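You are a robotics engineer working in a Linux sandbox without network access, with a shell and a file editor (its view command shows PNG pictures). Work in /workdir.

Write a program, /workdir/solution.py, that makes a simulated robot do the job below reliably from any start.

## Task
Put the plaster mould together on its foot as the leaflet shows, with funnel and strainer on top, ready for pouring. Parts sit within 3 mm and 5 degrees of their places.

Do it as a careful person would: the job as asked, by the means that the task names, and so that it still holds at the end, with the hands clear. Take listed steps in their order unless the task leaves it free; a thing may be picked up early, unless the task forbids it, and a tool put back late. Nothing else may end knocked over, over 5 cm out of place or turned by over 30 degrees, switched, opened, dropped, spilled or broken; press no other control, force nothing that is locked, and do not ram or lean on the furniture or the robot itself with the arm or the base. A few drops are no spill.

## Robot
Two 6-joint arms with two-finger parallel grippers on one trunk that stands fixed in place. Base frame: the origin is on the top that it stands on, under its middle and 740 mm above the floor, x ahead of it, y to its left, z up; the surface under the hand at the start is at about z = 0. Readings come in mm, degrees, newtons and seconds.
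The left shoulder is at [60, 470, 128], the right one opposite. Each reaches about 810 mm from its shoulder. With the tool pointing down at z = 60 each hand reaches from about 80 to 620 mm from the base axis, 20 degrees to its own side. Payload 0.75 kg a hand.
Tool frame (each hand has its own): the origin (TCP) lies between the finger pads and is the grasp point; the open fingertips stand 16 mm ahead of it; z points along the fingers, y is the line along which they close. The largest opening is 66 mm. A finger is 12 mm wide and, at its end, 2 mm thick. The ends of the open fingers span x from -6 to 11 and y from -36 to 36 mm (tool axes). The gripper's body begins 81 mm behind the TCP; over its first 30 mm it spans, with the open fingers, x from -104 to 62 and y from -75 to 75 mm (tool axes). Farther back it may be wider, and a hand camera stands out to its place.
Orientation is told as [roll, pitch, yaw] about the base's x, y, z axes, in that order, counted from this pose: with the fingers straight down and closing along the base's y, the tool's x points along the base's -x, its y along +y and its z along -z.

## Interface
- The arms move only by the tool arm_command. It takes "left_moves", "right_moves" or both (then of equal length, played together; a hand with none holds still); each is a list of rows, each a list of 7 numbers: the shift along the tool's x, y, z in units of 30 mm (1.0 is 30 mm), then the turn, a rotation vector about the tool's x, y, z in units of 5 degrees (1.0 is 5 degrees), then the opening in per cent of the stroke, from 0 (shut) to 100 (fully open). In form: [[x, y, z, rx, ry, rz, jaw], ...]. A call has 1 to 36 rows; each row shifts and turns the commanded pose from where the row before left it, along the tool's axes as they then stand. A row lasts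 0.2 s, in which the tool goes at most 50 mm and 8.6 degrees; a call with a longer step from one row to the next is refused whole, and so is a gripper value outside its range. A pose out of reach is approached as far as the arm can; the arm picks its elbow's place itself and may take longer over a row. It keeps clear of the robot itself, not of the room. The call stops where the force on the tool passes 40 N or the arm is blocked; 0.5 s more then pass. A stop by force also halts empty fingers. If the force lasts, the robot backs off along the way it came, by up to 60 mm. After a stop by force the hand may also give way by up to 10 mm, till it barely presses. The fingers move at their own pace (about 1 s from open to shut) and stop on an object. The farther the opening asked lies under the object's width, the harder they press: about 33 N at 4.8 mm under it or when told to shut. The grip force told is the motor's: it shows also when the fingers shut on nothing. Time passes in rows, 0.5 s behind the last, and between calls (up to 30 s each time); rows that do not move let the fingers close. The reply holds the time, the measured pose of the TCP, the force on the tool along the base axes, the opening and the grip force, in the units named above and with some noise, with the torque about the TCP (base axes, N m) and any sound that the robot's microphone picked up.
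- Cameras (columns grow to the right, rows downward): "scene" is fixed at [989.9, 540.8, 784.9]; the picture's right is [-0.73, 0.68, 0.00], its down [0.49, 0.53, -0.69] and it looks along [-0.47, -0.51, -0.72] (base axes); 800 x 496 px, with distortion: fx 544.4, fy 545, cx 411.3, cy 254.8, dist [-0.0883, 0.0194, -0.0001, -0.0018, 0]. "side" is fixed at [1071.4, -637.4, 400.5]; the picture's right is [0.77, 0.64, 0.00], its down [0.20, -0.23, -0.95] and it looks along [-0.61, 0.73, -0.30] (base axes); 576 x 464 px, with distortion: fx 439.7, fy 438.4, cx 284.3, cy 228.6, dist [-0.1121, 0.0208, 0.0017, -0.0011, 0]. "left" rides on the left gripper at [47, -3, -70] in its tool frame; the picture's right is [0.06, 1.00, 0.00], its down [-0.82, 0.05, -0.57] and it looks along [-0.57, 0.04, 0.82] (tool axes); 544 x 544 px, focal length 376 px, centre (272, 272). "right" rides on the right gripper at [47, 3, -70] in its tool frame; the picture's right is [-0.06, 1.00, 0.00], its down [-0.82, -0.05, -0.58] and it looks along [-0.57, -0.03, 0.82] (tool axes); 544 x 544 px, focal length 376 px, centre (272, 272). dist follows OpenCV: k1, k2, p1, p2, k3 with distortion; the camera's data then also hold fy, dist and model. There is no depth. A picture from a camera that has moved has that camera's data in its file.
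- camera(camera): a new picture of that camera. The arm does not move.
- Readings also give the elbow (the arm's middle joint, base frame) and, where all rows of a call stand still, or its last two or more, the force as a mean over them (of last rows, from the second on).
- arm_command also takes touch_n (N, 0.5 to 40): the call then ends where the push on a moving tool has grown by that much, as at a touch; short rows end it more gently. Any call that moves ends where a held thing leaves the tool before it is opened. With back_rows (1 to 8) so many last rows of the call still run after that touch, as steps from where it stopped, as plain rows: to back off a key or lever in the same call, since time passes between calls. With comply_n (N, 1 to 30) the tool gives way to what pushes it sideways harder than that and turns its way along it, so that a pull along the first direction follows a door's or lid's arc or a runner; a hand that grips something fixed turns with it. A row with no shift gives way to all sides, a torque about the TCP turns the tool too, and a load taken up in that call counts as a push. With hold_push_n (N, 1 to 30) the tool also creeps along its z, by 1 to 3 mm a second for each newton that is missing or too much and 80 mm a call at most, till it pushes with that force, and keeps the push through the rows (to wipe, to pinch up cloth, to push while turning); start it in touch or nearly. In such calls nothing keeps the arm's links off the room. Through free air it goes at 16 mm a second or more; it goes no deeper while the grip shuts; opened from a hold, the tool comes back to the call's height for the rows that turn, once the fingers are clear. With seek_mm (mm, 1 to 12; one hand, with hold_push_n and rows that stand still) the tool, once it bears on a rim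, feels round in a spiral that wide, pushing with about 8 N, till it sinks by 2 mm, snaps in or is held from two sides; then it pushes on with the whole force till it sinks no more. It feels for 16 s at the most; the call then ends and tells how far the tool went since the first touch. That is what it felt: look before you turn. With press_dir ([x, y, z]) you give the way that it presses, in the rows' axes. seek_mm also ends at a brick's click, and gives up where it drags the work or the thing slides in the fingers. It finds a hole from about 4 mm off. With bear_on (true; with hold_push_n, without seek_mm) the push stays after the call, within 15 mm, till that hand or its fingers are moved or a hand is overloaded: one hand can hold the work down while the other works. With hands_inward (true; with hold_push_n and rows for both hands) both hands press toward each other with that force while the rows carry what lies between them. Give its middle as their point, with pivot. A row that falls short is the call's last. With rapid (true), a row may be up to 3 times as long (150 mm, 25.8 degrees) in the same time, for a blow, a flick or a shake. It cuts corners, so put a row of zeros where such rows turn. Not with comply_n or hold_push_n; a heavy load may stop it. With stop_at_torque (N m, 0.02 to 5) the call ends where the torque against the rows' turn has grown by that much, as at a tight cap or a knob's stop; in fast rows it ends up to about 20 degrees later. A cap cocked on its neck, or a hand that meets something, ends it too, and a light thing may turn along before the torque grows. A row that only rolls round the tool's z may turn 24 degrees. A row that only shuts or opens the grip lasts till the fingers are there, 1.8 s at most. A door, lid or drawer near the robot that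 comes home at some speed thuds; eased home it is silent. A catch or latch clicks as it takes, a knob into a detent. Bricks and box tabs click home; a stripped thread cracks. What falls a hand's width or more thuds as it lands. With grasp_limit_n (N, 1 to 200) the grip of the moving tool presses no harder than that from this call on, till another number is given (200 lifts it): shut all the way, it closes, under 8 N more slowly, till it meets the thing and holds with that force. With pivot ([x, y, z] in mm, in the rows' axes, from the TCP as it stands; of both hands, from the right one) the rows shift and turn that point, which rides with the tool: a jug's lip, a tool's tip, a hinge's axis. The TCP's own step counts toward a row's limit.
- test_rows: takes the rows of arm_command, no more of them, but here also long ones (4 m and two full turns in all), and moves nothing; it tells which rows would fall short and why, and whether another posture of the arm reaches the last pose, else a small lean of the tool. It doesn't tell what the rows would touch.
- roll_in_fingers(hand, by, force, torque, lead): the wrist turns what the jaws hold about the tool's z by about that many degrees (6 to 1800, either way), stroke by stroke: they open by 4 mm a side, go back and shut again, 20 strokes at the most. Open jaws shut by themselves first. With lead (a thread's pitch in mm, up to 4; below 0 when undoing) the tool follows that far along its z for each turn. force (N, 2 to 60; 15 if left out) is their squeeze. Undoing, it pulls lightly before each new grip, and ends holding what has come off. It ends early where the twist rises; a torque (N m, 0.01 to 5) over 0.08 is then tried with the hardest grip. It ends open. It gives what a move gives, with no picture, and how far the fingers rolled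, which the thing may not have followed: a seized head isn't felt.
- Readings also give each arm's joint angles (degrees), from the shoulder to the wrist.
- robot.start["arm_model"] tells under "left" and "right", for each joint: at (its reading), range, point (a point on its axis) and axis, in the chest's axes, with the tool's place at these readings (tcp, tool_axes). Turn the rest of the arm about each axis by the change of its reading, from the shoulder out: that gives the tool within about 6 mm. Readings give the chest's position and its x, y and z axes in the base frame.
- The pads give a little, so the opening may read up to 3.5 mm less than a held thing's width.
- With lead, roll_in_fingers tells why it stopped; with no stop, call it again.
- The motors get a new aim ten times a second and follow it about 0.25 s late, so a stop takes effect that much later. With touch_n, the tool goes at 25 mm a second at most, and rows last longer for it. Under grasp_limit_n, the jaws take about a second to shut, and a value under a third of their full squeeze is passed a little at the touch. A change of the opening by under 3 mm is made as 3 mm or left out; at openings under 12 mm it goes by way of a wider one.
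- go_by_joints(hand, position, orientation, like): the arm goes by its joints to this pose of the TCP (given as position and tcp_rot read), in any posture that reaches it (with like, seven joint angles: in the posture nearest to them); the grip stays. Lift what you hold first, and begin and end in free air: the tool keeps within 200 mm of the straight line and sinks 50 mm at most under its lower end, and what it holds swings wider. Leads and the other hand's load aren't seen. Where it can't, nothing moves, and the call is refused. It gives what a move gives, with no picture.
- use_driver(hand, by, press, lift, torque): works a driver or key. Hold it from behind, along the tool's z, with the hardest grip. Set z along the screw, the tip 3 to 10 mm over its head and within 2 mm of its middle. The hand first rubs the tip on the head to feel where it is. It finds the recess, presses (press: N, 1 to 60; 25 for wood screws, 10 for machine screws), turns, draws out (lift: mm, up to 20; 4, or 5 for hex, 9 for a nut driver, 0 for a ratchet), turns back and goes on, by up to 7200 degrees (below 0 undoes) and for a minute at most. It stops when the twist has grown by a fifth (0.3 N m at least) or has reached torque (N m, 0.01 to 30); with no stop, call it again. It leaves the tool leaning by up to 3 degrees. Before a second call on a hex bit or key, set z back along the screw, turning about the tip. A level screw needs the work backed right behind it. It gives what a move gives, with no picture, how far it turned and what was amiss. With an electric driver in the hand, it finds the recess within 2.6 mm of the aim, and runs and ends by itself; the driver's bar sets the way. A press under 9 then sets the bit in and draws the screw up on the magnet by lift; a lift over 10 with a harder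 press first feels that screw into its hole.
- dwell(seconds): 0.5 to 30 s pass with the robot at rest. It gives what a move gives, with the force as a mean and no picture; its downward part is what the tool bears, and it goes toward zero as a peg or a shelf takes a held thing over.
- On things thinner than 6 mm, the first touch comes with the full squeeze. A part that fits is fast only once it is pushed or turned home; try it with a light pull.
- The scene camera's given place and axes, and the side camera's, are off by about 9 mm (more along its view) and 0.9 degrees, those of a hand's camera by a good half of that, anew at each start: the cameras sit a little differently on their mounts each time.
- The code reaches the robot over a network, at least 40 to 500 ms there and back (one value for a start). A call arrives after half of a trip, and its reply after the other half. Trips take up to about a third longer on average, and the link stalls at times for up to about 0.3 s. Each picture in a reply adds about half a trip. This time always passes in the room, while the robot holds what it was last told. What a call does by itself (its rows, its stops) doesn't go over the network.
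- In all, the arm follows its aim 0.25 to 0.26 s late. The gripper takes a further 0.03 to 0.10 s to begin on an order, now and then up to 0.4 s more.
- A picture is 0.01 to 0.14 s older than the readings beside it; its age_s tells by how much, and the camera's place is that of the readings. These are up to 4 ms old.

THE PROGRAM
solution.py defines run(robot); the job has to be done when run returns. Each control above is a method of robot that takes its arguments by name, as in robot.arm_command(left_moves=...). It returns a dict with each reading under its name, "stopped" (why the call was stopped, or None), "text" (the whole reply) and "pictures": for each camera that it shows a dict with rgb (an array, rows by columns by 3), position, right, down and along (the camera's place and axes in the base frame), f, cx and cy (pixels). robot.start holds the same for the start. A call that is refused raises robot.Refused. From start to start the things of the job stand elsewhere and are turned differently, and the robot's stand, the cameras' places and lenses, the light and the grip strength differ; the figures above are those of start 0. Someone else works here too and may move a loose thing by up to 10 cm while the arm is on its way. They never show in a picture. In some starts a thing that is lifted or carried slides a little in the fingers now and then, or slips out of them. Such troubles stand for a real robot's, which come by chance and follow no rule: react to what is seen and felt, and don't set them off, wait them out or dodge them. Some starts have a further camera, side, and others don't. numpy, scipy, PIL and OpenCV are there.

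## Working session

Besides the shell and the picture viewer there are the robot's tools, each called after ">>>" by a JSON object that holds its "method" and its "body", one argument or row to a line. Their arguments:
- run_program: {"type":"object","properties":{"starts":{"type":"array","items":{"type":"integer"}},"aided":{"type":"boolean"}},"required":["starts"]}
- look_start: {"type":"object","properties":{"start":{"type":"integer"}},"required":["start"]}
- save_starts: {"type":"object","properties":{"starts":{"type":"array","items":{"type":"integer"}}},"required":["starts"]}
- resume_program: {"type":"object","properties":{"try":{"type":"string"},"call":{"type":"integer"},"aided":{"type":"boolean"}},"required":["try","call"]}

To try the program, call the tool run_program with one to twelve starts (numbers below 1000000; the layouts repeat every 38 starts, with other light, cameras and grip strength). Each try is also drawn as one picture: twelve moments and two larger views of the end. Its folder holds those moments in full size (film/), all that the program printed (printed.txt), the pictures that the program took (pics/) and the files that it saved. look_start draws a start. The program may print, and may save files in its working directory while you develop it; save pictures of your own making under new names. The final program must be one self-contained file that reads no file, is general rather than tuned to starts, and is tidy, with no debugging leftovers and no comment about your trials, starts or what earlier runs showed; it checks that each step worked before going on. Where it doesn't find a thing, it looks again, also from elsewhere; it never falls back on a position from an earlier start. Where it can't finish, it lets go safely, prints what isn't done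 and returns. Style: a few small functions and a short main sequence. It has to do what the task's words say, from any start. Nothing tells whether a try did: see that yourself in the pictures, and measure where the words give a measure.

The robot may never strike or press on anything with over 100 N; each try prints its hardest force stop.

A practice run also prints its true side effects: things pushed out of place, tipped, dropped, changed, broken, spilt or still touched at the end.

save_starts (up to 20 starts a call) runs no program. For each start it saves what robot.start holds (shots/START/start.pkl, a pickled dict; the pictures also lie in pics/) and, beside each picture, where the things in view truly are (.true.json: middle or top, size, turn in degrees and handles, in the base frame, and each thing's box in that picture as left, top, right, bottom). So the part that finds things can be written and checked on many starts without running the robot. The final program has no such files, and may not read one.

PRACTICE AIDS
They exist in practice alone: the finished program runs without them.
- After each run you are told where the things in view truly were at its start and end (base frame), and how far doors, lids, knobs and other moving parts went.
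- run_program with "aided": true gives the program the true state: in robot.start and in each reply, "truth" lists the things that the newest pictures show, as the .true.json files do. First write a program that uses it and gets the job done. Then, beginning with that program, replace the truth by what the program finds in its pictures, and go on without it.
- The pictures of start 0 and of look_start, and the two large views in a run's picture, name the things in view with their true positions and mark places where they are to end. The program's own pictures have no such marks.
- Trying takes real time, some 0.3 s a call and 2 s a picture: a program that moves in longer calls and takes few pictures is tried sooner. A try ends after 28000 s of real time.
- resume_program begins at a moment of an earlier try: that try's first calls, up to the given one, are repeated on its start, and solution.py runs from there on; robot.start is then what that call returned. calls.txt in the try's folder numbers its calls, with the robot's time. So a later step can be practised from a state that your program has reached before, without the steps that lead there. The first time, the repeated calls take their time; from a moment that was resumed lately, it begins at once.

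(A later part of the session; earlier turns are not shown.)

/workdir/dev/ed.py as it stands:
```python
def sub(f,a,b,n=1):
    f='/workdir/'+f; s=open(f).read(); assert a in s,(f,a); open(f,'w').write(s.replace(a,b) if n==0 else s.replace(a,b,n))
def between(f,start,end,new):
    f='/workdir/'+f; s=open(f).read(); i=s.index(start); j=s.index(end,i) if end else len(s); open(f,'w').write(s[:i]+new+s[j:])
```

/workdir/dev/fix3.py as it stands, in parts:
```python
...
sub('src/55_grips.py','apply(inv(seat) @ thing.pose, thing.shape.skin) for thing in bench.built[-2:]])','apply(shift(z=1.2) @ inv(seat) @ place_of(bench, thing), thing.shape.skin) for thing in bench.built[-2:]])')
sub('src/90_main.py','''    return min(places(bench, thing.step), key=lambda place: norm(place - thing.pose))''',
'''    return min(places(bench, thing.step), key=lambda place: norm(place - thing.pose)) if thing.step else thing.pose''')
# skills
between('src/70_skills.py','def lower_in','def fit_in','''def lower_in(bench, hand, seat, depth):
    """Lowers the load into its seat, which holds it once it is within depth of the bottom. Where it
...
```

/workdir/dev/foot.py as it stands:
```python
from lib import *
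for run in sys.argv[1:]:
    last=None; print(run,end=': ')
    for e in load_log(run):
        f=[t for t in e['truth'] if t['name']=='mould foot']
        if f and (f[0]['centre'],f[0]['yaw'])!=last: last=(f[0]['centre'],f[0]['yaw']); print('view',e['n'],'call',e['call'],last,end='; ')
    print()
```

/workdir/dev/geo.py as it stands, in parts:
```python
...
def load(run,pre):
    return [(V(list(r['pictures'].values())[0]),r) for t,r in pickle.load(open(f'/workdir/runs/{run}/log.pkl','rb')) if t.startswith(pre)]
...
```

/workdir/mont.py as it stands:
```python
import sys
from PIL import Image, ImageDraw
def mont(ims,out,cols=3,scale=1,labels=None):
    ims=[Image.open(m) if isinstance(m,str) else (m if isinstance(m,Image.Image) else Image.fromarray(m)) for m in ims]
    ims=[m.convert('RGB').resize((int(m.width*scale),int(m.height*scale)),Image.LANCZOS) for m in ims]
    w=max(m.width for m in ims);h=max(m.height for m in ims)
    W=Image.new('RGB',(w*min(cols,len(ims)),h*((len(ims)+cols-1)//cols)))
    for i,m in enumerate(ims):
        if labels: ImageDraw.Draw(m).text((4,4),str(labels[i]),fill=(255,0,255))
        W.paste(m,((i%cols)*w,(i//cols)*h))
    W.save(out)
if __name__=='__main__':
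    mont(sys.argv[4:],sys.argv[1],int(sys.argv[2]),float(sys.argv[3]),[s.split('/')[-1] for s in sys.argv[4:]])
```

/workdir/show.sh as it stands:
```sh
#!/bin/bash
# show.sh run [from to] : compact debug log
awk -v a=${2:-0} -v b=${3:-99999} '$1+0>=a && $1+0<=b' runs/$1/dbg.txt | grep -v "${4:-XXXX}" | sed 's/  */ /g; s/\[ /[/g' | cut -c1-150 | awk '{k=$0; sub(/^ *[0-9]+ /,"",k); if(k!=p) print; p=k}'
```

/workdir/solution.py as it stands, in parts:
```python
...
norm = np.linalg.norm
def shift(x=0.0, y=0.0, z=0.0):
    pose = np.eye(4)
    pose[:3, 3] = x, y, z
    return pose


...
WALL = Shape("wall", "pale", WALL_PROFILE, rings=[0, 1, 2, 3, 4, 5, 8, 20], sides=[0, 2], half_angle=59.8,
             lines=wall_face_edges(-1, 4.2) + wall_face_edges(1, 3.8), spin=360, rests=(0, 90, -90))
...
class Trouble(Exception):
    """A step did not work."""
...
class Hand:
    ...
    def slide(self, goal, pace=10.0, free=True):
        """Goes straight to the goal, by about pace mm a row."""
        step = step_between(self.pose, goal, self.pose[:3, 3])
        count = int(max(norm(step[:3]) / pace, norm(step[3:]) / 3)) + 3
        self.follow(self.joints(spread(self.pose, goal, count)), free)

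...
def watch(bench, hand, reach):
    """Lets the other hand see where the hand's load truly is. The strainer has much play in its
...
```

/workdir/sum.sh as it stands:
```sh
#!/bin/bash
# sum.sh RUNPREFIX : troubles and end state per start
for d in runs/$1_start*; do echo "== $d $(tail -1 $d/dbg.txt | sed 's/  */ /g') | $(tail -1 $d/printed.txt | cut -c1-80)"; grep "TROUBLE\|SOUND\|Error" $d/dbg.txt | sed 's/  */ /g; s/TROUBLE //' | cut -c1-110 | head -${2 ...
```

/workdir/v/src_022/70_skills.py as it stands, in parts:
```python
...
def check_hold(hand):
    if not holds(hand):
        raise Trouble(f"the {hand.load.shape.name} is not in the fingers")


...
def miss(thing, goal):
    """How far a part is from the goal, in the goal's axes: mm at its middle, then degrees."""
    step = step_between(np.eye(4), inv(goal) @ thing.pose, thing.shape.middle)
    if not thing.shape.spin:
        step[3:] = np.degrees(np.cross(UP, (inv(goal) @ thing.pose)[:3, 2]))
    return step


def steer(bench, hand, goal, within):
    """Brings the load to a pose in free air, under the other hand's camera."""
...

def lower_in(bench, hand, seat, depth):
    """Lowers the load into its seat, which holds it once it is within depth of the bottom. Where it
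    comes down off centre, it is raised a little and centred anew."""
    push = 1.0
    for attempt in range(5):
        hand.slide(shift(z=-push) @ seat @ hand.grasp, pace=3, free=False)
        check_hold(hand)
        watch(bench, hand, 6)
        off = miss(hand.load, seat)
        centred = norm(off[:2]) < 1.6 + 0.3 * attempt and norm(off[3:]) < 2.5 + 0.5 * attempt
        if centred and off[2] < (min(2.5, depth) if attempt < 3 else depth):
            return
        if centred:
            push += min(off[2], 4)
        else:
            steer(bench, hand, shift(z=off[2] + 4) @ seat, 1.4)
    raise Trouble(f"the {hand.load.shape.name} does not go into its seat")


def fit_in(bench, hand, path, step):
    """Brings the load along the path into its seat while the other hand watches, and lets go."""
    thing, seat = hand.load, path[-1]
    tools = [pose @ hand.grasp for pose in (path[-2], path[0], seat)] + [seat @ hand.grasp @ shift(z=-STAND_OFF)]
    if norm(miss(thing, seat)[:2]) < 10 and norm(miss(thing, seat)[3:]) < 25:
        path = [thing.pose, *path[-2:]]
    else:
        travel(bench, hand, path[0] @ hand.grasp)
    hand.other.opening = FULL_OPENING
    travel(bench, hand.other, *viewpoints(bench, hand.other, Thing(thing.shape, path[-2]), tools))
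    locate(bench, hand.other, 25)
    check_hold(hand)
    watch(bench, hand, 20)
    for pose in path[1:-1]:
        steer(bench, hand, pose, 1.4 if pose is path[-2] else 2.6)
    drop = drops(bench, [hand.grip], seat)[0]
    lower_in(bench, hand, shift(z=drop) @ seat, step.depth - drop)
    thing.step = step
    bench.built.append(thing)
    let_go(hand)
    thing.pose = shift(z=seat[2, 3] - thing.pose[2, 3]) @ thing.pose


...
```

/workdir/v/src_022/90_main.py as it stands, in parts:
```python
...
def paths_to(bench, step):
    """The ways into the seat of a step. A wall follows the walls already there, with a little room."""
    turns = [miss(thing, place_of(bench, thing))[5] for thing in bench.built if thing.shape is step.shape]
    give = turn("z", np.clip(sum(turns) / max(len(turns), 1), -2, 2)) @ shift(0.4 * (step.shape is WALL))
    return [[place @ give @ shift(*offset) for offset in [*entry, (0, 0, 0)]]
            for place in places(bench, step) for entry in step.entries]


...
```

```bash
cd /workdir; cat > /tmp/e1.py <<'E'
import sys; sys.path.insert(0,'dev')
from ed import *
between('src/70_skills.py','def lower_in(','def fit_in(','''def lower_in(bench, hand, seat, depth):
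    """Lowers the load into its seat, which holds it once it is within depth of the bottom. Where it
    comes down off centre or is caught on the rim, it is raised a little and centred anew."""
    push, lead = 1.0, np.zeros(2)
    for attempt in range(6):
        hand.slide(seat @ shift(*lead, -push) @ hand.grasp, pace=3, free=False)
        check_hold(hand)
        watch(bench, hand, 6)
        off = miss(hand.load, seat)
        centred = norm(off[:2]) < 1.6 + 0.3 * attempt and norm(off[3:]) < 2.5 + 0.5 * attempt
        if centred and off[2] < (min(2.5, depth) if attempt < 3 else depth):
            return
        if centred and off[2] < max(depth, 5):
            push = min(push + min(off[2], 4), 9)
        else:
            push, lead = min(push + 1, 4), np.clip(lead - 0.5 * off[:2], -1.5, 1.5)
            steer(bench, hand, shift(z=off[2] + 4) @ seat, 1.4)
    raise Trouble(f"the {hand.load.shape.name} does not go into its seat")


''')
sub('src/90_main.py','''@ shift(0.4 * (step.shape is WALL))''','''@ shift(0.4 * (step.shape is WALL and len(turns) < 2))''')
E
python /tmp/e1.py; sed -n '/^def lower_in/,/^def fit_in/p' src/70_skills.py | tail -5; ./mk.sh; python -c "import ast;ast.parse(open('solution.py').read())"; for r in 022_start8 022_start12 022_start14; do echo == $r; grep "   at\|PLAN.*seat" runs/$r/dbg.txt | sed 's/  */ /g; s/\[ /[/g; s/ w .*//; s/grip.*//' | head -42 | cut -c1-60 | paste - - - ; done
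```

```text
            steer(bench, hand, shift(z=off[2] + 4) @ seat, 1.4)
    raise Trouble(f"the {hand.load.shape.name} does not go into its seat")


def fit_in(bench, hand, path, step):
== 022_start8
 62 PLAN wall seat right cost 1.14 	 87 PLAN wall seat right cost 0.74 	 119 at [-53.3 26.5 47.1] yaw 118.1 tilt 0.7
 122 at [-11.5 7.3 39.7] yaw 119.5 tilt 0.5	 124 at [-9.7 10.4 39. ] yaw 120.0 tilt 0.2	 128 at [-1.4 0.5 39.9] yaw 119.9 tilt 0.7
 130 at [0.2 1. 20.3] yaw 120.3 tilt 0.7	 155 PLAN wall seat right cost 2.01 	 181 PLAN wall seat right cost 1.42 
 245 PLAN wall seat right cost 2.23 	 267 PLAN wall seat right cost 1.27 	 299 at [-50.7 -21.3 41.6] yaw -120.9 tilt 3.0
 302 at [-10. -12.4 39.3] yaw -120.2 tilt 0.5	 306 at [-1. -2. 37.2] yaw -120.1 tilt 0.1	 309 at [-0.3 -0.2 20.1] yaw -119.6 tilt 0.2
 314 PLAN wall seat right cost 2.37 	 333 PLAN wall seat right cost 0.92 	 343 at [50. -32.6 47.8] yaw 0.1 tilt 0.6
 349 at [14. -4.1 37.6] yaw 0.5 tilt 0.7	 350 at [0.1 0.5 38.4] yaw 0.5 tilt 0.2	 353 at [-0.1 -0.9 20.4] yaw 0.5 tilt 0.1
 358 PLAN hoop seat left cost 1.04 	 374 PLAN hoop seat left cost 0.34 	 392 at [2.5 2.6 136.8] yaw 90.5 tilt 2.8
 394 at [1.5 -0.1 119.4] yaw 90.2 tilt 0.2	 396 at [0.7 0.5 116.5] yaw 90.2 tilt 0.3	 400 at [0.4 -1.3 87. ] yaw 90.5 tilt 2.0
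 405 PLAN collar seat left cost 1.44 	 426 PLAN collar seat left cost 0.00 	 454 at [3.2 0.4 139.5] yaw 0.3 tilt 0.9
 458 at [-0.5 0.6 119.1] yaw 0.1 tilt 0.1	 460 at [0.8 0.1 104.1] yaw 0.2 tilt 0.1	 507 PLAN funnel seat right cost 1.44 
 533 PLAN funnel seat right cost 0.00 	 549 at [-5.3 4.3 159.2] yaw 1.2 tilt 0.7	 554 at [-0.7 -0.5 139.1] yaw 0.1 tilt 0.3
 558 at [0.7 -0.3 115.6] yaw -0.2 tilt 0.1	 563 PLAN strainer seat left cost 1.69 	 612 PLAN strainer seat left cost 1.67 
 642 PLAN strainer seat left cost 0.00 	 657 at [3.8 4.5 192.4] yaw 89.8 tilt 1.6	 663 at [1. 0.4 184.1] yaw 90.0 tilt 0.4
== 022_start12
 50 PLAN wall seat right cost 0.97 	 76 PLAN wall seat right cost 0.55 	 114 at [-56.5 23.8 46.3] yaw 119.6 tilt 0.7
 120 at [-9.5 10.1 47.2] yaw 119.3 tilt 0.2	 124 at [-0.8 0. 36.7] yaw 120.4 tilt 0.2	 127 at [0.1 0.2 20.6] yaw 120.4 tilt 0.3
 132 PLAN wall seat right cost 1.89 	 157 PLAN wall seat right cost 2.64 	 180 PLAN wall seat right cost 1.20 
 192 at [-55. -22.3 51.1] yaw -120.4 tilt 0.6	 195 at [-10.4 -11.8 38.2] yaw -120.2 tilt 0.2	 197 at [-1.6 -1.9 35.5] yaw -120.4 tilt 0.2
 199 at [-0.5 0.1 36.3] yaw -120.1 tilt 0.2	 202 at [-1.3 -0.7 19.9] yaw -119.5 tilt 0.2	 208 PLAN wall seat right cost 2.41 
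 230 PLAN wall seat right cost 0.41 	 244 at [46.7 -34.8 43.8] yaw 0.3 tilt 1.1	 250 at [14.3 -4.9 37.3] yaw 0.6 tilt 0.5
 252 at [1.2 -0.4 37.4] yaw 0.1 tilt 0.2	 256 at [0.1 0.4 24. ] yaw 0.1 tilt 0.3	 258 at [0.8 -0.2 20.1] yaw -0.1 tilt 0.4
 264 PLAN hoop seat left cost 0.71 	 281 PLAN hoop seat left cost 0.07 	 300 at [2.2 2.4 139.8] yaw 91.0 tilt 2.6
 305 at [-0.5 0.7 117.3] yaw 90.0 tilt 0.4	 309 at [0.9 -0.5 86.3] yaw 89.9 tilt 0.2	 314 PLAN collar seat left cost 1.44 
 332 PLAN collar seat left cost 0.80 	 373 at [2.6 0.1 137.3] yaw 75.1 tilt 0.9	 377 at [-0. 1.8 117.4] yaw 75.2 tilt 0.1
 379 at [0.3 0.4 118.5] yaw 75.3 tilt 0.2	 382 at [1.3 -0.8 103.1] yaw 75.3 tilt 0.5	 438 PLAN funnel seat right cost 1.44 
 463 PLAN funnel seat right cost 0.00 	 480 at [-2.1 5.2 162.7] yaw 0.2 tilt 1.6	 484 at [0.8 0.3 142.7] yaw 0.0 tilt 0.2
 488 at [0.5 1. 113.4] yaw 0.0 tilt 0.4	 494 PLAN strainer seat left cost 1.44 	 513 PLAN strainer seat left cost 0.00 
 537 at [7.9 3.2 200.8] yaw 91.8 tilt 1.6	 543 at [-0.8 1. 185.1] yaw 90.2 tilt 0.1	 547 at [0.9 0.1 167.2] yaw 89.4 tilt 0.4
== 022_start14
 55 PLAN wall seat right cost 1.23 	 81 PLAN wall seat right cost 0.60 	 115 at [-54.7 24.4 46.9] yaw 119.4 tilt 0.7
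 119 at [-11.8 8.8 42.4] yaw 119.5 tilt 0.2	 121 at [-9.6 11.7 40.3] yaw 119.9 tilt 0.3	 123 at [-0.4 0.7 35.7] yaw 120.2 tilt 0.3
 126 at [0.5 0.8 26.7] yaw 120.2 tilt 0.6	 128 at [0.1 0.5 19.8] yaw 120.3 tilt 0.1	 134 PLAN wall seat right cost 1.93 
 154 PLAN wall seat right cost 0.43 	 168 at [-55.2 -25.1 46.6] yaw -120.2 tilt 1.2	 173 at [-10.3 -11.1 38.1] yaw -119.8 tilt 0.4
 175 at [-0.3 -1.7 37.8] yaw -119.6 tilt 0.2	 178 at [0.5 -0.3 20.5] yaw -119.6 tilt 0.2	 184 PLAN wall seat right cost 2.41 
 208 PLAN wall seat right cost 0.75 	 224 at [46.5 -37.8 41.3] yaw -0.3 tilt 0.7	 230 at [15.5 -4.2 37.6] yaw 0.2 tilt 0.5
 232 at [1.7 -0.1 38.9] yaw 0.1 tilt 0.2	 236 at [0.4 0.4 21.1] yaw -0.3 tilt 0.3	 241 PLAN hoop seat left cost 0.88 
 260 PLAN hoop seat left cost 0.20 	 280 at [2.1 1. 138.8] yaw 90.0 tilt 2.7	 285 at [1.7 0.8 119.9] yaw 90.1 tilt 0.3
 287 at [0.6 0.5 117.9] yaw 90.2 tilt 0.0	 291 at [0.3 -0.9 85.9] yaw 90.3 tilt 1.6	 297 PLAN collar seat left cost 1.44 
 312 PLAN collar seat left cost 0.00 	 329 at [3.2 1.8 138.6] yaw 0.6 tilt 0.9	 332 at [1. 0.4 118. ] yaw -0.1 tilt 0.4
 335 at [1.2 0.5 103.2] yaw 0.4 tilt 0.2	 378 PLAN funnel seat right cost 1.44 	 399 PLAN funnel seat right cost 0.00 
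 416 at [-4.3 0.6 159.3] yaw 0.2 tilt 0.5	 419 at [1.2 -0.5 140.6] yaw 0.1 tilt 0.1	 422 at [-0.6 0.7 113.9] yaw 0.0 tilt 0.1
 495 PLAN strainer seat left cost 1.88 	 509 PLAN strainer seat left cost 0.00 	 530 at [3.3 3.3 203.9] yaw 91.2 tilt 0.9
 535 at [0.1 1.6 185.6] yaw 90.0 tilt 0.4	 538 at [0.1 0.1 187.1] yaw 90.1 tilt 0.2	 542 at [-0.3 -0.3 167.2] yaw 89.8 tilt 0.5
```

>>> {"method": "run_program", "body": {
  "starts": [17,20,21,22,23,24],
  "aided": true
}}

```text
start 17: the program ran to its end; ended at 612 s after 270 calls; force stops 0; side effects: none; picture: runs/023_start17/film.png
truly, at the start (base frame, mm): mould foot middle [470.0, -10.0, 15.0], turned 90.0 degrees; mould wall middle [591.0, -352.0, 55.0], turned 105.0 degrees; mould wall middle [497.0, -249.0, 55.0], turned -170.0 degrees; mould wall middle [394.0, -347.0, 55.0], turned 50.0 degrees; mould hoop middle [592.0, 249.0, 19.0], turned 98.0 degrees; pouring collar middle [515.0, 356.0, 25.0], turned 88.0 degrees; slip funnel middle [461.0, 233.0, 42.0], turned 178.0 degrees; slip strainer middle [366.0, 419.0, 19.0], turned -104.0 degrees; mould leaflet middle [176.0, 3.0, 133.0], turned 89.0 degrees; mould fittings board middle [498.0, 287.0, 5.0], turned 88.0 degrees; mould wall board middle [495.0, -300.0, 5.0], turned 90.0 degrees
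truly, at the end (base frame, mm): mould foot middle [471.0, -9.0, 15.0], turned 90.0 degrees; mould wall middle [500.0, -6.0, 65.0], turned -60.0 degrees; mould wall middle [455.0, 15.0, 65.0], turned 61.0 degrees; mould wall middle [458.0, -35.0, 65.0], turned 179.0 degrees; mould hoop middle [471.0, -8.0, 95.0], turned 90.0 degrees; pouring collar middle [471.0, -8.0, 119.0], turned 88.0 degrees; slip funnel middle [472.0, -8.0, 146.0], turned 18.0 degrees; slip strainer middle [472.0, 17.0, 178.0], turned 89.0 degrees; mould wall board middle [495.0, -300.0, 5.0], turned 90.0 degrees; mould fittings board middle [498.0, 287.0, 5.0], turned 88.0 degrees
The mould is ready for pouring.

start 20: the program ran to its end; ended at 551 s after 247 calls; force stops 0; side effects: none; picture: runs/023_start20/film.png
truly, at the start (base frame, mm): mould foot middle [470.0, -10.0, 15.0], turned 90.0 degrees; mould wall middle [537.0, -401.0, 55.0], turned -175.0 degrees; mould wall middle [497.0, -249.0, 55.0], turned -170.0 degrees; mould wall middle [394.0, -347.0, 55.0], turned 50.0 degrees; mould hoop middle [590.0, 245.0, 19.0], turned 100.0 degrees; pouring collar middle [510.0, 350.0, 25.0], turned 90.0 degrees; slip funnel middle [460.0, 225.0, 42.0], turned 180.0 degrees; slip strainer middle [357.0, 384.0, 21.0], turned 93.0 degrees; mould leaflet middle [178.0, 17.0, 133.0], turned 92.0 degrees; mould wall board middle [495.0, -300.0, 5.0], turned 90.0 degrees; mould fittings board middle [495.0, 280.0, 5.0], turned 90.0 degrees
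truly, at the end (base frame, mm): mould foot middle [470.0, -10.0, 15.0], turned 90.0 degrees; mould wall middle [498.0, -8.0, 65.0], turned -60.0 degrees; mould wall middle [455.0, 14.0, 65.0], turned 60.0 degrees; mould wall middle [457.0, -36.0, 65.0], turned 180.0 degrees; mould hoop middle [470.0, -10.0, 95.0], turned 90.0 degrees; pouring collar middle [469.0, -9.0, 119.0], turned 91.0 degrees; slip funnel middle [470.0, -8.0, 146.0], turned 0.0 degrees; slip strainer middle [470.0, 16.0, 178.0], turned 90.0 degrees; mould wall board middle [495.0, -300.0, 5.0], turned 90.0 degrees; mould fittings board middle [495.0, 280.0, 5.0], turned 90.0 degrees
Trouble: the wall is not where it was
The mould is ready for pouring.

start 21: the program ran to its end; ended at 788 s after 311 calls; force stops 0; side effects: none; picture: runs/023_start21/film.png
truly, at the start (base frame, mm): mould foot middle [470.0, -10.0, 15.0], turned 90.0 degrees; mould wall middle [597.0, -407.0, 55.0], turned -159.0 degrees; mould wall middle [497.0, -249.0, 55.0], turned -170.0 degrees; mould wall middle [394.0, -347.0, 55.0], turned 50.0 degrees; mould hoop middle [590.0, 245.0, 19.0], turned 100.0 degrees; pouring collar middle [510.0, 350.0, 25.0], turned 90.0 degrees; slip funnel middle [460.0, 225.0, 42.0], turned 180.0 degrees; slip strainer middle [359.0, 358.0, 21.0], turned 176.0 degrees; mould leaflet middle [183.0, -9.0, 133.0], turned 89.0 degrees; mould wall board middle [495.0, -300.0, 5.0], turned 90.0 degrees; mould fittings board middle [495.0, 280.0, 5.0], turned 90.0 degrees
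truly, at the end (base frame, mm): mould foot middle [470.0, -10.0, 15.0], turned 90.0 degrees; mould wall middle [500.0, -7.0, 65.0], turned -59.0 degrees; mould wall middle [455.0, 14.0, 65.0], turned 61.0 degrees; mould wall middle [458.0, -35.0, 65.0], turned -180.0 degrees; mould hoop middle [471.0, -9.0, 95.0], turned -90.0 degrees; pouring collar middle [471.0, -9.0, 119.0], turned 88.0 degrees; slip funnel middle [470.0, -9.0, 146.0], turned 1.0 degrees; slip strainer middle [472.0, 17.0, 178.0], turned 90.0 degrees; mould wall board middle [495.0, -300.0, 5.0], turned 90.0 degrees; mould fittings board middle [495.0, 280.0, 5.0], turned 90.0 degrees
Trouble: the hoop is not where it was
The mould is ready for pouring.

start 22: the program ran to its end; ended at 583 s after 262 calls; force stops 0; side effects: none; picture: runs/023_start22/film.png
truly, at the start (base frame, mm): mould foot middle [470.0, -10.0, 15.0], turned 90.0 degrees; mould wall middle [520.0, -416.0, 55.0], turned 176.0 degrees; mould wall middle [500.0, -255.0, 55.0], turned -170.0 degrees; mould wall middle [397.0, -353.0, 55.0], turned 50.0 degrees; mould hoop middle [590.0, 245.0, 19.0], turned 100.0 degrees; pouring collar middle [510.0, 350.0, 25.0], turned 90.0 degrees; slip funnel middle [460.0, 225.0, 42.0], turned 180.0 degrees; slip strainer middle [354.0, 397.0, 21.0], turned 52.0 degrees; mould leaflet middle [183.0, -4.0, 133.0], turned 88.0 degrees; mould wall board middle [498.0, -306.0, 5.0], turned 90.0 degrees; mould fittings board middle [495.0, 280.0, 5.0], turned 90.0 degrees
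truly, at the end (base frame, mm): mould foot middle [470.0, -10.0, 15.0], turned 90.0 degrees; mould wall middle [499.0, -8.0, 65.0], turned -60.0 degrees; mould wall middle [454.0, 15.0, 65.0], turned 60.0 degrees; mould wall middle [457.0, -35.0, 65.0], turned 180.0 degrees; mould hoop middle [470.0, -9.0, 95.0], turned 90.0 degrees; pouring collar middle [470.0, -8.0, 119.0], turned 90.0 degrees; slip funnel middle [470.0, -9.0, 146.0], turned -1.0 degrees; slip strainer middle [471.0, 16.0, 178.0], turned 90.0 degrees; mould wall board middle [498.0, -306.0, 5.0], turned 90.0 degrees; mould fittings board middle [495.0, 280.0, 5.0], turned 90.0 degrees
The mould is ready for pouring.

start 23: the program ran to its end; ended at 582 s after 266 calls; force stops 0; side effects: none; picture: runs/023_start23/film.png
truly, at the start (base frame, mm): mould foot middle [470.0, -10.0, 15.0], turned 90.0 degrees; mould wall middle [548.0, -410.0, 55.0], turned -137.0 degrees; mould wall middle [497.0, -249.0, 55.0], turned -170.0 degrees; mould wall middle [394.0, -347.0, 55.0], turned 50.0 degrees; mould hoop middle [635.0, 313.0, 19.0], turned 4.0 degrees; pouring collar middle [510.0, 350.0, 25.0], turned 90.0 degrees; slip funnel middle [460.0, 225.0, 42.0], turned 180.0 degrees; slip strainer middle [336.0, 377.0, 21.0], turned -158.0 degrees; mould leaflet middle [184.0, -5.0, 133.0], turned 91.0 degrees; mould fittings board middle [495.0, 280.0, 5.0], turned 90.0 degrees; mould wall board middle [495.0, -300.0, 5.0], turned 90.0 degrees
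truly, at the end (base frame, mm): mould foot middle [470.0, -10.0, 15.0], turned 90.0 degrees; mould wall middle [498.0, -8.0, 65.0], turned -60.0 degrees; mould wall middle [454.0, 15.0, 65.0], turned 61.0 degrees; mould wall middle [457.0, -35.0, 65.0], turned -179.0 degrees; mould hoop middle [469.0, -9.0, 95.0], turned -90.0 degrees; pouring collar middle [470.0, -9.0, 119.0], turned 90.0 degrees; slip funnel middle [470.0, -10.0, 146.0], turned 61.0 degrees; slip strainer middle [470.0, 17.0, 178.0], turned 92.0 degrees; mould fittings board middle [495.0, 280.0, 5.0], turned 90.0 degrees; mould wall board middle [495.0, -300.0, 5.0], turned 90.0 degrees
The mould is ready for pouring.

start 24: the program ran to its end; ended at 839 s after 388 calls; force stops 0; side effects: none; picture: runs/023_start24/film.png
truly, at the start (base frame, mm): mould foot middle [470.0, 40.0, 15.0], turned 90.0 degrees; mould wall middle [523.0, -327.0, 55.0], turned 14.0 degrees; mould wall middle [497.0, -199.0, 55.0], turned -170.0 degrees; mould wall middle [394.0, -297.0, 55.0], turned 50.0 degrees; mould hoop middle [590.0, 295.0, 19.0], turned 100.0 degrees; pouring collar middle [510.0, 400.0, 25.0], turned 90.0 degrees; slip funnel middle [460.0, 275.0, 42.0], turned 180.0 degrees; slip strainer middle [346.0, 451.0, 20.0], turned -116.0 degrees; mould fittings board middle [495.0, 330.0, 5.0], turned 90.0 degrees; mould leaflet middle [181.0, 56.0, 133.0], turned 89.0 degrees; mould wall board middle [495.0, -250.0, 5.0], turned 90.0 degrees
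truly, at the end (base frame, mm): mould foot middle [470.0, 44.0, 15.0], turned 88.0 degrees; mould wall middle [497.0, 45.0, 65.0], turned -61.0 degrees; mould wall middle [453.0, 69.0, 65.0], turned 61.0 degrees; mould wall middle [456.0, 18.0, 65.0], turned 179.0 degrees; mould hoop middle [470.0, 44.0, 95.0], turned 90.0 degrees; pouring collar middle [470.0, 45.0, 119.0], turned 90.0 degrees; slip funnel middle [469.0, 45.0, 146.0], turned 66.0 degrees; slip strainer middle [470.0, 70.0, 178.0], turned 90.0 degrees; mould fittings board middle [495.0, 330.0, 5.0], turned 90.0 degrees; mould wall board middle [495.0, -250.0, 5.0], turned 90.0 degrees
Trouble: the wall is not where it was
Trouble: the wall cannot be brought over its seat
Trouble: the strainer is not seen in the hand
The mould is ready for pouring.
```

```bash
cd /workdir; cp -r src v/src_023; ./sum.sh 023; ./show.sh 023_start24 0 420 "sight\|survey" | tail -75
```

```text
== runs/023_start17  612 END cpu 79 views 107 | The mould is ready for pouring.
== runs/023_start20  551 END cpu 79 views 98 | The mould is ready for pouring.
 79 the wall is not where it was call 17
== runs/023_start21  788 END cpu 91 views 109 | The mould is ready for pouring.
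 289 the hoop is not where it was call 121
== runs/023_start22  583 END cpu 100 views 103 | The mould is ready for pouring.
== runs/023_start23  582 END cpu 84 views 104 | The mould is ready for pouring.
== runs/023_start24  839 END cpu 113 views 137 | The mould is ready for pouring.
 134 the wall is not where it was call 38
 403 the wall cannot be brought over its seat call 160
 784 the strainer is not seen in the hand call 364
 12 locate 2 right [0.1 -0. -0. -1.4 0.4 -0.8 -0.2 1.5 0.5] [0.61]
 70 foot [468.7 34.4 0. ] yaw 0.0 tilt 0.0 0.58 est-true [0. 0. -0.1] yaw 0.0 truetilt 0
 70 funnel [457.9 268.5 72.5] yaw 180.0 tilt 180.0 0.76 est-true [-0.8 -0.9 -1.6] yaw 0.0 truetilt 180
 70 wall [514.8 -358.7 8.6] yaw 74.8 tilt 0.0 0.78 est-true [-1.2 1.5 -1.6] yaw 0.8 truetilt 0
 70 wall [402.9 -328.1 9.1] yaw 110.6 tilt 0.1 0.78 est-true [-1.2 0.2 -1. ] yaw 0.6 truetilt 0
 70 wall [501. -176.3 8.7] yaw -109.5 tilt 0.0 0.81 est-true [-2.4 1.3 -1.4] yaw 0.5 truetilt 0
 70 hoop [582.3 281.9 1.7] yaw 100.4 tilt 1.2 0.74 est-true [-6.2 -7.5 -8.4] yaw 0.4 truetilt 0
 70 collar [501.5 387.5 7. ] yaw 0.0 tilt 0.0 0.78 est-true [-7.2 -6.9 -2.9] yaw 0.0 truetilt 0
 70 strainer [348.4 458.2 2.4] yaw -115.8 tilt 10.1 0.79 est-true [-7.2 -8.5 -3. ] yaw 0.2 truetilt 10
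 70 PLAN wall table right cost 2.36 grip az 7 lean 0 goal [330.4 -40. 0. ] yaw 0.0 tilt 0.0 call 16
 98 jaw right 0 -> 30.4
 100 PLAN wall table right cost 2.36 grip az 7 lean 0 goal [330.4 -40. 0. ] yaw 0.0 tilt 0.0 call 27
 118 jaw right 44 -> 43.7
 120 PLAN wall seat left cost 0.76 grip az 3 lean 24 goal [468.5 34.8 20. ] yaw 120.0 tilt 0.0 call 35
 134 TROUBLE the wall is not where it was call 38
 136 jaw left 66 -> 65.9
 138 jaw right 44 -> 43.7
 141 jaw right 58 -> 57.7
 182 foot [468.7 34.4 0. ] yaw 0.0 tilt 0.0 0.59 est-true [0. 0. -0.1] yaw 0.0 truetilt 0
 182 funnel [457.9 268.5 72.5] yaw 180.0 tilt 180.0 0.76 est-true [-0.8 -0.9 -1.6] yaw 0.0 truetilt 180
 182 wall [514.8 -358.7 8.6] yaw 74.8 tilt 0.0 0.78 est-true [-1.2 1.5 -1.6] yaw 0.8 truetilt 0
 182 wall [402.9 -328.1 9.1] yaw 110.6 tilt 0.1 0.78 est-true [-1.2 0.2 -1. ] yaw 0.6 truetilt 0
 182 collar [501.5 387.5 7. ] yaw 0.0 tilt 0.0 0.78 est-true [-7.2 -6.9 -2.9] yaw 0.0 truetilt 0
 182 strainer [348.4 458.2 2.4] yaw -115.8 tilt 10.1 0.79 est-true [-7.2 -8.5 -3. ] yaw 0.2 truetilt 10
 182 wall [322.9 13.1 1.2] yaw -0.4 tilt 0.5 0.66 est-true [-0. -1.7 1.3] yaw 0.6 truetilt 0
 182 PLAN wall seat left cost 0.88 grip az -5 lean 18 goal [468.5 34.8 20. ] yaw 120.0 tilt 0.0 call 52
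 211 jaw left 0 -> 32.0
 212 PLAN wall seat left cost 0.10 grip az -5 lean 18 goal [468.5 34.8 20. ] yaw 120.0 tilt 0.0 call 67
 244 locate 22 right [0.2 -0.2 0.5 -1.7 0.1 -0.1 -1.5 0.4 0.1] [0.69]
 244 at [13.1 57.8 50.7] yaw 118.8 tilt 4.8 w 31.6 trim [-0. -0.1 0. -0.4 -0.2 0. ]
 247 at [-3.9 12.2 40. ] yaw 119.7 tilt 0.4 w 31.6 trim [0. -0.2 -0.1 -0.4 -0. 0. ]
 249 at [-0.8 1.9 36.6] yaw 119.9 tilt 0.3 w 31.6 trim [0. -0.3 0.1 -0.4 -0.2 0. ]
 252 at [0.1 -0.7 23.1] yaw 120.1 tilt 0.2 w 31.6 trim [0. -0.3 0.1 -0.4 -0.2 0. ]
 253 at [-0.6 -0.3 20.6] yaw 119.8 tilt 0.2 w 31.6 trim [0. -0.3 0.1 -0.4 -0.2 0. ]
 256 jaw left 46 -> 45.6
 258 built wall [-0.4 -0.4 20.1] yaw 119.4 tilt 0.1 0.78 649 est-true [0.3 0.2 -0. ] yaw -0.6 truetilt 0 
 264 foot [468.7 34.4 0. ] yaw 0.0 tilt 0.0 0.68 est-true [0. 0. -0.1] yaw 0.0 truetilt 0
 264 wall [514.8 -358.7 8.6] yaw 74.8 tilt 0.0 0.78 est-true [-1.2 1.5 -1.6] yaw 0.8 truetilt 0
 264 wall [402.9 -328.1 9.1] yaw 110.6 tilt 0.1 0.78 est-true [-1.2 0.2 -1. ] yaw 0.6 truetilt 0
 264 strainer [348.4 458.2 2.4] yaw -115.8 tilt 10.1 0.79 est-true [-7.2 -8.5 -3. ] yaw 0.2 truetilt 10
 264 hoop [588.7 288.7 6.1] yaw 100.1 tilt 0.3 0.74 est-true [0. -0.8 -4. ] yaw 0.1 truetilt 0
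 264 funnel [458.7 269.3 72.9] yaw 180.0 tilt 179.9 0.77 est-true [0.1 -0.1 -1.2] yaw 0.0 truetilt 180
 264 collar [508.4 393.3 9.4] yaw 0.0 tilt 0.0 0.78 est-true [-0.3 -1.1 -0.5] yaw 0.0 truetilt 0
 264 PLAN wall table right cost 1.89 grip az -7 lean 0 goal [389.6 -40. 0. ] yaw 180.0 tilt 0.0 call 88
 289 jaw right 0 -> 30.4
 290 PLAN wall table right cost 1.89 grip az -7 lean 0 goal [389.6 -40. 0. ] yaw 180.0 tilt 0.0 call 98
 305 jaw right 44 -> 44.5
 308 PLAN wall seat left cost 0.36 grip az -9 lean 18 goal [468.5 34.1 20. ] yaw -120.6 tilt 0.0 call 106
 334 jaw left 0 -> 30.8
 336 PLAN wall seat left cost 0.18 grip az -9 lean 18 goal [468.5 34.1 20. ] yaw -120.6 tilt 0.0 call 117
 366 locate 40 right [-0.1 -0.2 0.5 -1.6 -0.1 -0.1 -5.1 2.7 0.2] [0.71, 0.0]
 366 at [-49.7 -27.1 48.2] yaw -119.5 tilt 2.8 w 30.8 trim [0. -0.3 -0. -0.5 -0.2 -0. ]
 369 at [-10.6 -10. 40.4] yaw -121.3 tilt 0.2 w 30.8 trim [0. -0.3 -0.1 -0.4 -0.2 0.1]
 371 at [0.3 -1.8 37.5] yaw -121.4 tilt 0.2 w 30.8 trim [-0. -0.3 -0.1 -0.4 -0.1 -0.1]
 374 at [0.3 -1.5 27.2] yaw -120.3 tilt 0.7 w 30.8 trim [-0. -0.3 -0.1 -0.4 -0.1 -0.1]
 375 at [0.3 0.4 29.8] yaw -120.1 tilt 0.4 w 30.8 trim [-0. -0.3 -0.2 -0.4 -0. -0.1]
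 377 at [-4.4 -4.3 20.1] yaw -119.9 tilt 1.3 w 30.8 trim [-0. -0.3 -0.2 -0.4 -0. -0.1]
 381 at [-3. -1.6 26.5] yaw -120.3 tilt 0.2 w 30.8 trim [0.2 -0.3 0.1 -0.1 -0.4 0.3]
 385 at [-1.6 -0.2 26.3] yaw -121.1 tilt 0.4 w 30.8 trim [0.4 -0.3 -0.3 -0.2 -0.2 0.2]
 387 at [-2. -2.1 27.1] yaw -120.5 tilt 1.0 w 30.8 trim [0.4 -0.2 -0.2 -0.2 -0.3 0.1]
 391 at [-2.5 -3.7 23.7] yaw -121.0 tilt 0.5 w 30.8 trim [0.4 -0.5 -0. -0.2 -0.3 0.3]
 395 at [-3.5 -4.3 24.9] yaw -121.9 tilt 0.2 w 30.8 trim [0.4 -0.6 0.1 0.2 -0.4 0.4]
 398 at [-7.6 -9.4 25.1] yaw -121.4 tilt 3.1 w 30.8 trim [0.4 -0.6 0.1 -0. -0.3 0.2]
 403 at [-6.6 -11. 26.7] yaw -120.9 tilt 1.6 w 30.8 trim [0.4 -0.5 0.2 0.2 -0.3 0.2]
 403 TROUBLE the wall cannot be brought over its seat call 160
 405 jaw left 0 -> 30.4
 409 jaw right 66 -> 65.9
 409 PLAN wall seat left cost 0.23 grip az -9 lean 18 goal [468.5 34.1 20. ] yaw -120.6 tilt 0.0 call 164
 410 locate 55 right [-0.2 -0.2 0.5 -1.6 0.1 -0.2 -4.2 0.4 -0.5] [0.64, 0.13]
 410 at [5.9 2.2 49.5] yaw -119.8 tilt 1.5 w 30.4 trim [0.4 -0.5 0.2 0.2 -0.3 0.2]
 415 at [2.5 2.8 38.6] yaw -121.8 tilt 2.9 w 30.4 trim [0.1 -0.4 0.3 -0. -0.4 -0. ]
 418 at [2.7 2.1 36. ] yaw -121.1 tilt 2.6 w 30.4 trim [0.1 -0.7 0.6 -0.2 -0.6 -0.1]
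```

```bash
cd /workdir; ./show.sh 023_start24 360 470 "survey" | cut -c1-130 | head -60; ls runs/023_start24/d04[0-9]* runs/023_start24/d05[0-9]*; cd dev; python foot.py 023_start24
```

```text
 366 locate 40 right [-0.1 -0.2 0.5 -1.6 -0.1 -0.1 -5.1 2.7 0.2] [0.71, 0.0]
 366 sight 41 wall 0.70 moved [3.6 -0.5 -0.9 -1.1 -2.2 1.2] est-true [1. 1.7 -0.8] yaw 1.5 truetilt 3
 366 at [-49.7 -27.1 48.2] yaw -119.5 tilt 2.8 w 30.8 trim [0. -0.3 -0. -0.5 -0.2 -0. ]
 369 sight 42 wall 0.66 moved [-0. 0.6 2.1 -0. -0.6 -1. ] est-true [0.1 1. 0.2] yaw 0.7 truetilt 1
 369 at [-10.6 -10. 40.4] yaw -121.3 tilt 0.2 w 30.8 trim [0. -0.3 -0.1 -0.4 -0.2 0.1]
 371 sight 43 wall 0.68 moved [-0.2 -0. -0.2 -0. 0.1 -0.6] est-true [0.1 0.5 -0.5] yaw 0.6 truetilt 1
 371 at [0.3 -1.8 37.5] yaw -121.4 tilt 0.2 w 30.8 trim [-0. -0.3 -0.1 -0.4 -0.1 -0.1]
 374 sight 44 wall 0.76 moved [-0. -0.7 0. -0.4 0.4 0.2] est-true [0.6 0.9 -0.6] yaw 0.7 truetilt 1
 374 at [0.3 -1.5 27.2] yaw -120.3 tilt 0.7 w 30.8 trim [-0. -0.3 -0.1 -0.4 -0.1 -0.1]
 375 sight 45 wall 0.66 moved [0.7 0.9 -0.5 0.3 -0.3 0.5] est-true [1.4 1. -0.5] yaw 0.9 truetilt 0
 375 at [0.3 0.4 29.8] yaw -120.1 tilt 0.4 w 30.8 trim [-0. -0.3 -0.2 -0.4 -0. -0.1]
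 377 sight 46 wall 0.59 moved [-3.4 -4.2 1.4 -1.1 0.9 0.6] est-true [-2.3 -2.7 0.6] yaw 1.1 truetilt 0
 377 at [-4.4 -4.3 20.1] yaw -119.9 tilt 1.3 w 30.8 trim [-0. -0.3 -0.2 -0.4 -0. -0.1]
 381 sight 47 wall 0.64 moved [-0.3 -0.3 0.1 -0.1 0. 0.2] est-true [-2.6 -2.7 0.5] yaw 1.7 truetilt 1
 381 at [-3. -1.6 26.5] yaw -120.3 tilt 0.2 w 30.8 trim [0.2 -0.3 0.1 -0.1 -0.4 0.3]
 385 sight 48 wall 0.68 moved [0.2 0.4 0.2 0.2 -0.1 -0.2] est-true [-2.7 -2.4 0.1] yaw 1.9 truetilt 1
 385 at [-1.6 -0.2 26.3] yaw -121.1 tilt 0.4 w 30.8 trim [0.4 -0.3 -0.3 -0.2 -0.2 0.2]
 387 sight 49 wall 0.62 moved [-1.9 -1.9 -0.3 0.8 -0.6 0.3] est-true [-4.3 -4.8 0.5] yaw 1.5 truetilt 1
 387 at [-2. -2.1 27.1] yaw -120.5 tilt 1.0 w 30.8 trim [0.4 -0.2 -0.2 -0.2 -0.3 0.1]
 391 sight 50 wall 0.58 moved [-0.7 -0.6 0.2 -0.4 0.4 -0.2] est-true [-5.3 -5.3 0.9] yaw 2.0 truetilt 0
 391 at [-2.5 -3.7 23.7] yaw -121.0 tilt 0.5 w 30.8 trim [0.4 -0.5 -0. -0.2 -0.3 0.3]
 395 sight 51 wall 0.60 moved [-2. -1.9 -0. 0.3 -0. -1.3] est-true [-6.9 -7.2 1.7] yaw 0.1 truetilt 0
 395 at [-3.5 -4.3 24.9] yaw -121.9 tilt 0.2 w 30.8 trim [0.4 -0.6 0.1 0.2 -0.4 0.4]
 398 sight 52 wall 0.47 moved [-4.8 -5.4 2.2 -2.5 2. -0.4] est-true [-12.3 -12.3 2.4] yaw -0.4 truetilt 1
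 398 at [-7.6 -9.4 25.1] yaw -121.4 tilt 3.1 w 30.8 trim [0.4 -0.6 0.1 -0. -0.3 0.2]
 403 sight 53 wall 0.47 moved [-1.7 -4.9 1.3 -1.4 0.3 0.1] est-true [-12.3 -13.7 2.3] yaw 0.1 truetilt 3
 403 at [-6.6 -11. 26.7] yaw -120.9 tilt 1.6 w 30.8 trim [0.4 -0.5 0.2 0.2 -0.3 0.2]
 403 TROUBLE the wall cannot be brought over its seat call 160
 405 jaw left 0 -> 30.4
 407 sight 54 wall 0.12 moved [0. -0. 0. -0. -0. -0.] est-true [-12.8 -14.1 2.9] yaw 0.7 truetilt 4
 407 sight 54 wall 0.21 moved [0. -0. 0. -0. -0. -0.] est-true [-12.8 -14.1 2.9] yaw 0.7 truetilt 4
 409 jaw right 66 -> 65.9
 409 PLAN wall seat left cost 0.23 grip az -9 lean 18 goal [468.5 34.1 20. ] yaw -120.6 tilt 0.0 call 164
 410 locate 55 right [-0.2 -0.2 0.5 -1.6 0.1 -0.2 -4.2 0.4 -0.5] [0.64, 0.13]
 410 sight 56 wall 0.53 moved [11.7 11.6 0.2 -0.4 -0.5 1.5] est-true [-0.8 -2.8 3. ] yaw 2.2 truetilt 4
 410 at [5.9 2.2 49.5] yaw -119.8 tilt 1.5 w 30.4 trim [0.4 -0.5 0.2 0.2 -0.3 0.2]
 415 sight 57 wall 0.49 moved [1.5 1.1 -1.2 1.4 -2.4 -1.1] est-true [-0.6 -1.4 2.1] yaw 1.2 truetilt 5
 415 at [2.5 2.8 38.6] yaw -121.8 tilt 2.9 w 30.4 trim [0.1 -0.4 0.3 -0. -0.4 -0. ]
 418 sight 58 wall 0.75 moved [1.1 1.4 -2. 1.8 -1.6 -0.5] est-true [0.3 0.6 -0.4] yaw 0.9 truetilt 2
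 418 at [2.7 2.1 36. ] yaw -121.1 tilt 2.6 w 30.4 trim [0.1 -0.7 0.6 -0.2 -0.6 -0.1]
 422 sight 59 wall 0.67 moved [-0.6 -0.1 0.1 0.3 -0. -0.2] est-true [-0.3 0.2 0.3] yaw 0.3 truetilt 1
 422 at [-0.3 -0.7 39.5] yaw -120.7 tilt 0.2 w 30.4 trim [0. -0.7 0.5 -0.3 -0.4 -0.1]
 425 sight 60 wall 0.76 moved [-0.5 -1. 0.4 -0.8 0.3 -0.7] est-true [-0.6 -0.2 0.3] yaw -0.4 truetilt 1
 425 at [-0.4 -1.8 20.1] yaw -121.4 tilt 0.7 w 30.4 trim [0. -0.7 0.5 -0.3 -0.4 -0.1]
 427 jaw left 44 -> 44.5
 429 built wall [1.7 -1.5 20. ] yaw 119.0 tilt 0.0 0.46 290 est-true [-2.4 -5.8 -0.1] yaw 12.0 truetilt 0 
 429 built wall [-0.3 -1.3 20. ] yaw -120.9 tilt 0.1 0.80 417 est-true [-0.3 -0.3 -0.1] yaw 0.1 truetilt 0 
 429 PLAN wall table right cost 3.40 grip az 7 lean 0 goal [331.4 -47.7 0. ] yaw 15.0 tilt 0.0 call 184
 445 sight 63 wall 0.75 moved [-3.9 -5.2 1.8 0.4 -0.1 -1.4] est-true [-5. 0.3 0.3] yaw -0.6 truetilt 0
 447 sight 64 wall 0.72 moved [-0.1 -0.3 -0. -0.2 -0.1 -0. ] est-true [-5.1 -0. 0.3] yaw -0.6 truetilt 0
 449 sight 65 wall 0.74 moved [0. -0.2 -0.5 0.1 0.1 -0. ] est-true [-5.1 -0.2 -0.2] yaw -0.6 truetilt 0
 452 jaw right 0 -> 30.4
 453 sight 66 wall 0.79 moved [-0.7 0.3 2.1 0.1 -0.2 -2.5] est-true [-5.3 0.4 0.3] yaw -0.2 truetilt 1
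 453 PLAN wall table right cost 3.40 grip az 7 lean 0 goal [331.4 -47.7 0. ] yaw 15.0 tilt 0.0 call 194
 464 sight 67 wall 0.81 moved [0.2 -0.9 0.3 0. 0.1 -0.1] est-true [-0.7 2.7 1. ] yaw -0.8 truetilt 0
runs/023_start24/d040_locate.jpg
runs/023_start24/d041_sight.jpg
runs/023_start24/d042_sight.jpg
runs/023_start24/d043_sight.jpg
runs/023_start24/d044_sight.jpg
runs/023_start24/d045_sight.jpg
runs/023_start24/d046_sight.jpg
runs/023_start24/d047_sight.jpg
runs/023_start24/d048_sight.jpg
runs/023_start24/d049_sight.jpg
runs/023_start24/d050_sight.jpg
runs/023_start24/d051_sight.jpg
runs/023_start24/d052_sight.jpg
runs/023_start24/d053_sight.jpg
runs/023_start24/d054_sight.jpg
runs/023_start24/d055_locate.jpg
runs/023_start24/d056_sight.jpg
runs/023_start24/d057_sight.jpg
runs/023_start24/d058_sight.jpg
runs/023_start24/d059_sight.jpg
023_start24: view 1 call 3 ([470.0, 40.0, 15.0], 90.0); view 52 call 156 ([470.0, 41.0, 15.0], 89.0); view 53 call 160 ([471.0, 44.0, 15.0], 88.0); view 57 call 171 ([470.0, 44.0, 15.0], 88.0); 
```

```bash
cd /workdir; R=runs/023_start24; python mont.py v/m.png 3 0.6 $R/d043_sight.jpg $R/d045_sight.jpg $R/d046_sight.jpg $R/d050_sight.jpg $R/d052_sight.jpg $R/d055_locate.jpg
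```

```text
(no output)
```

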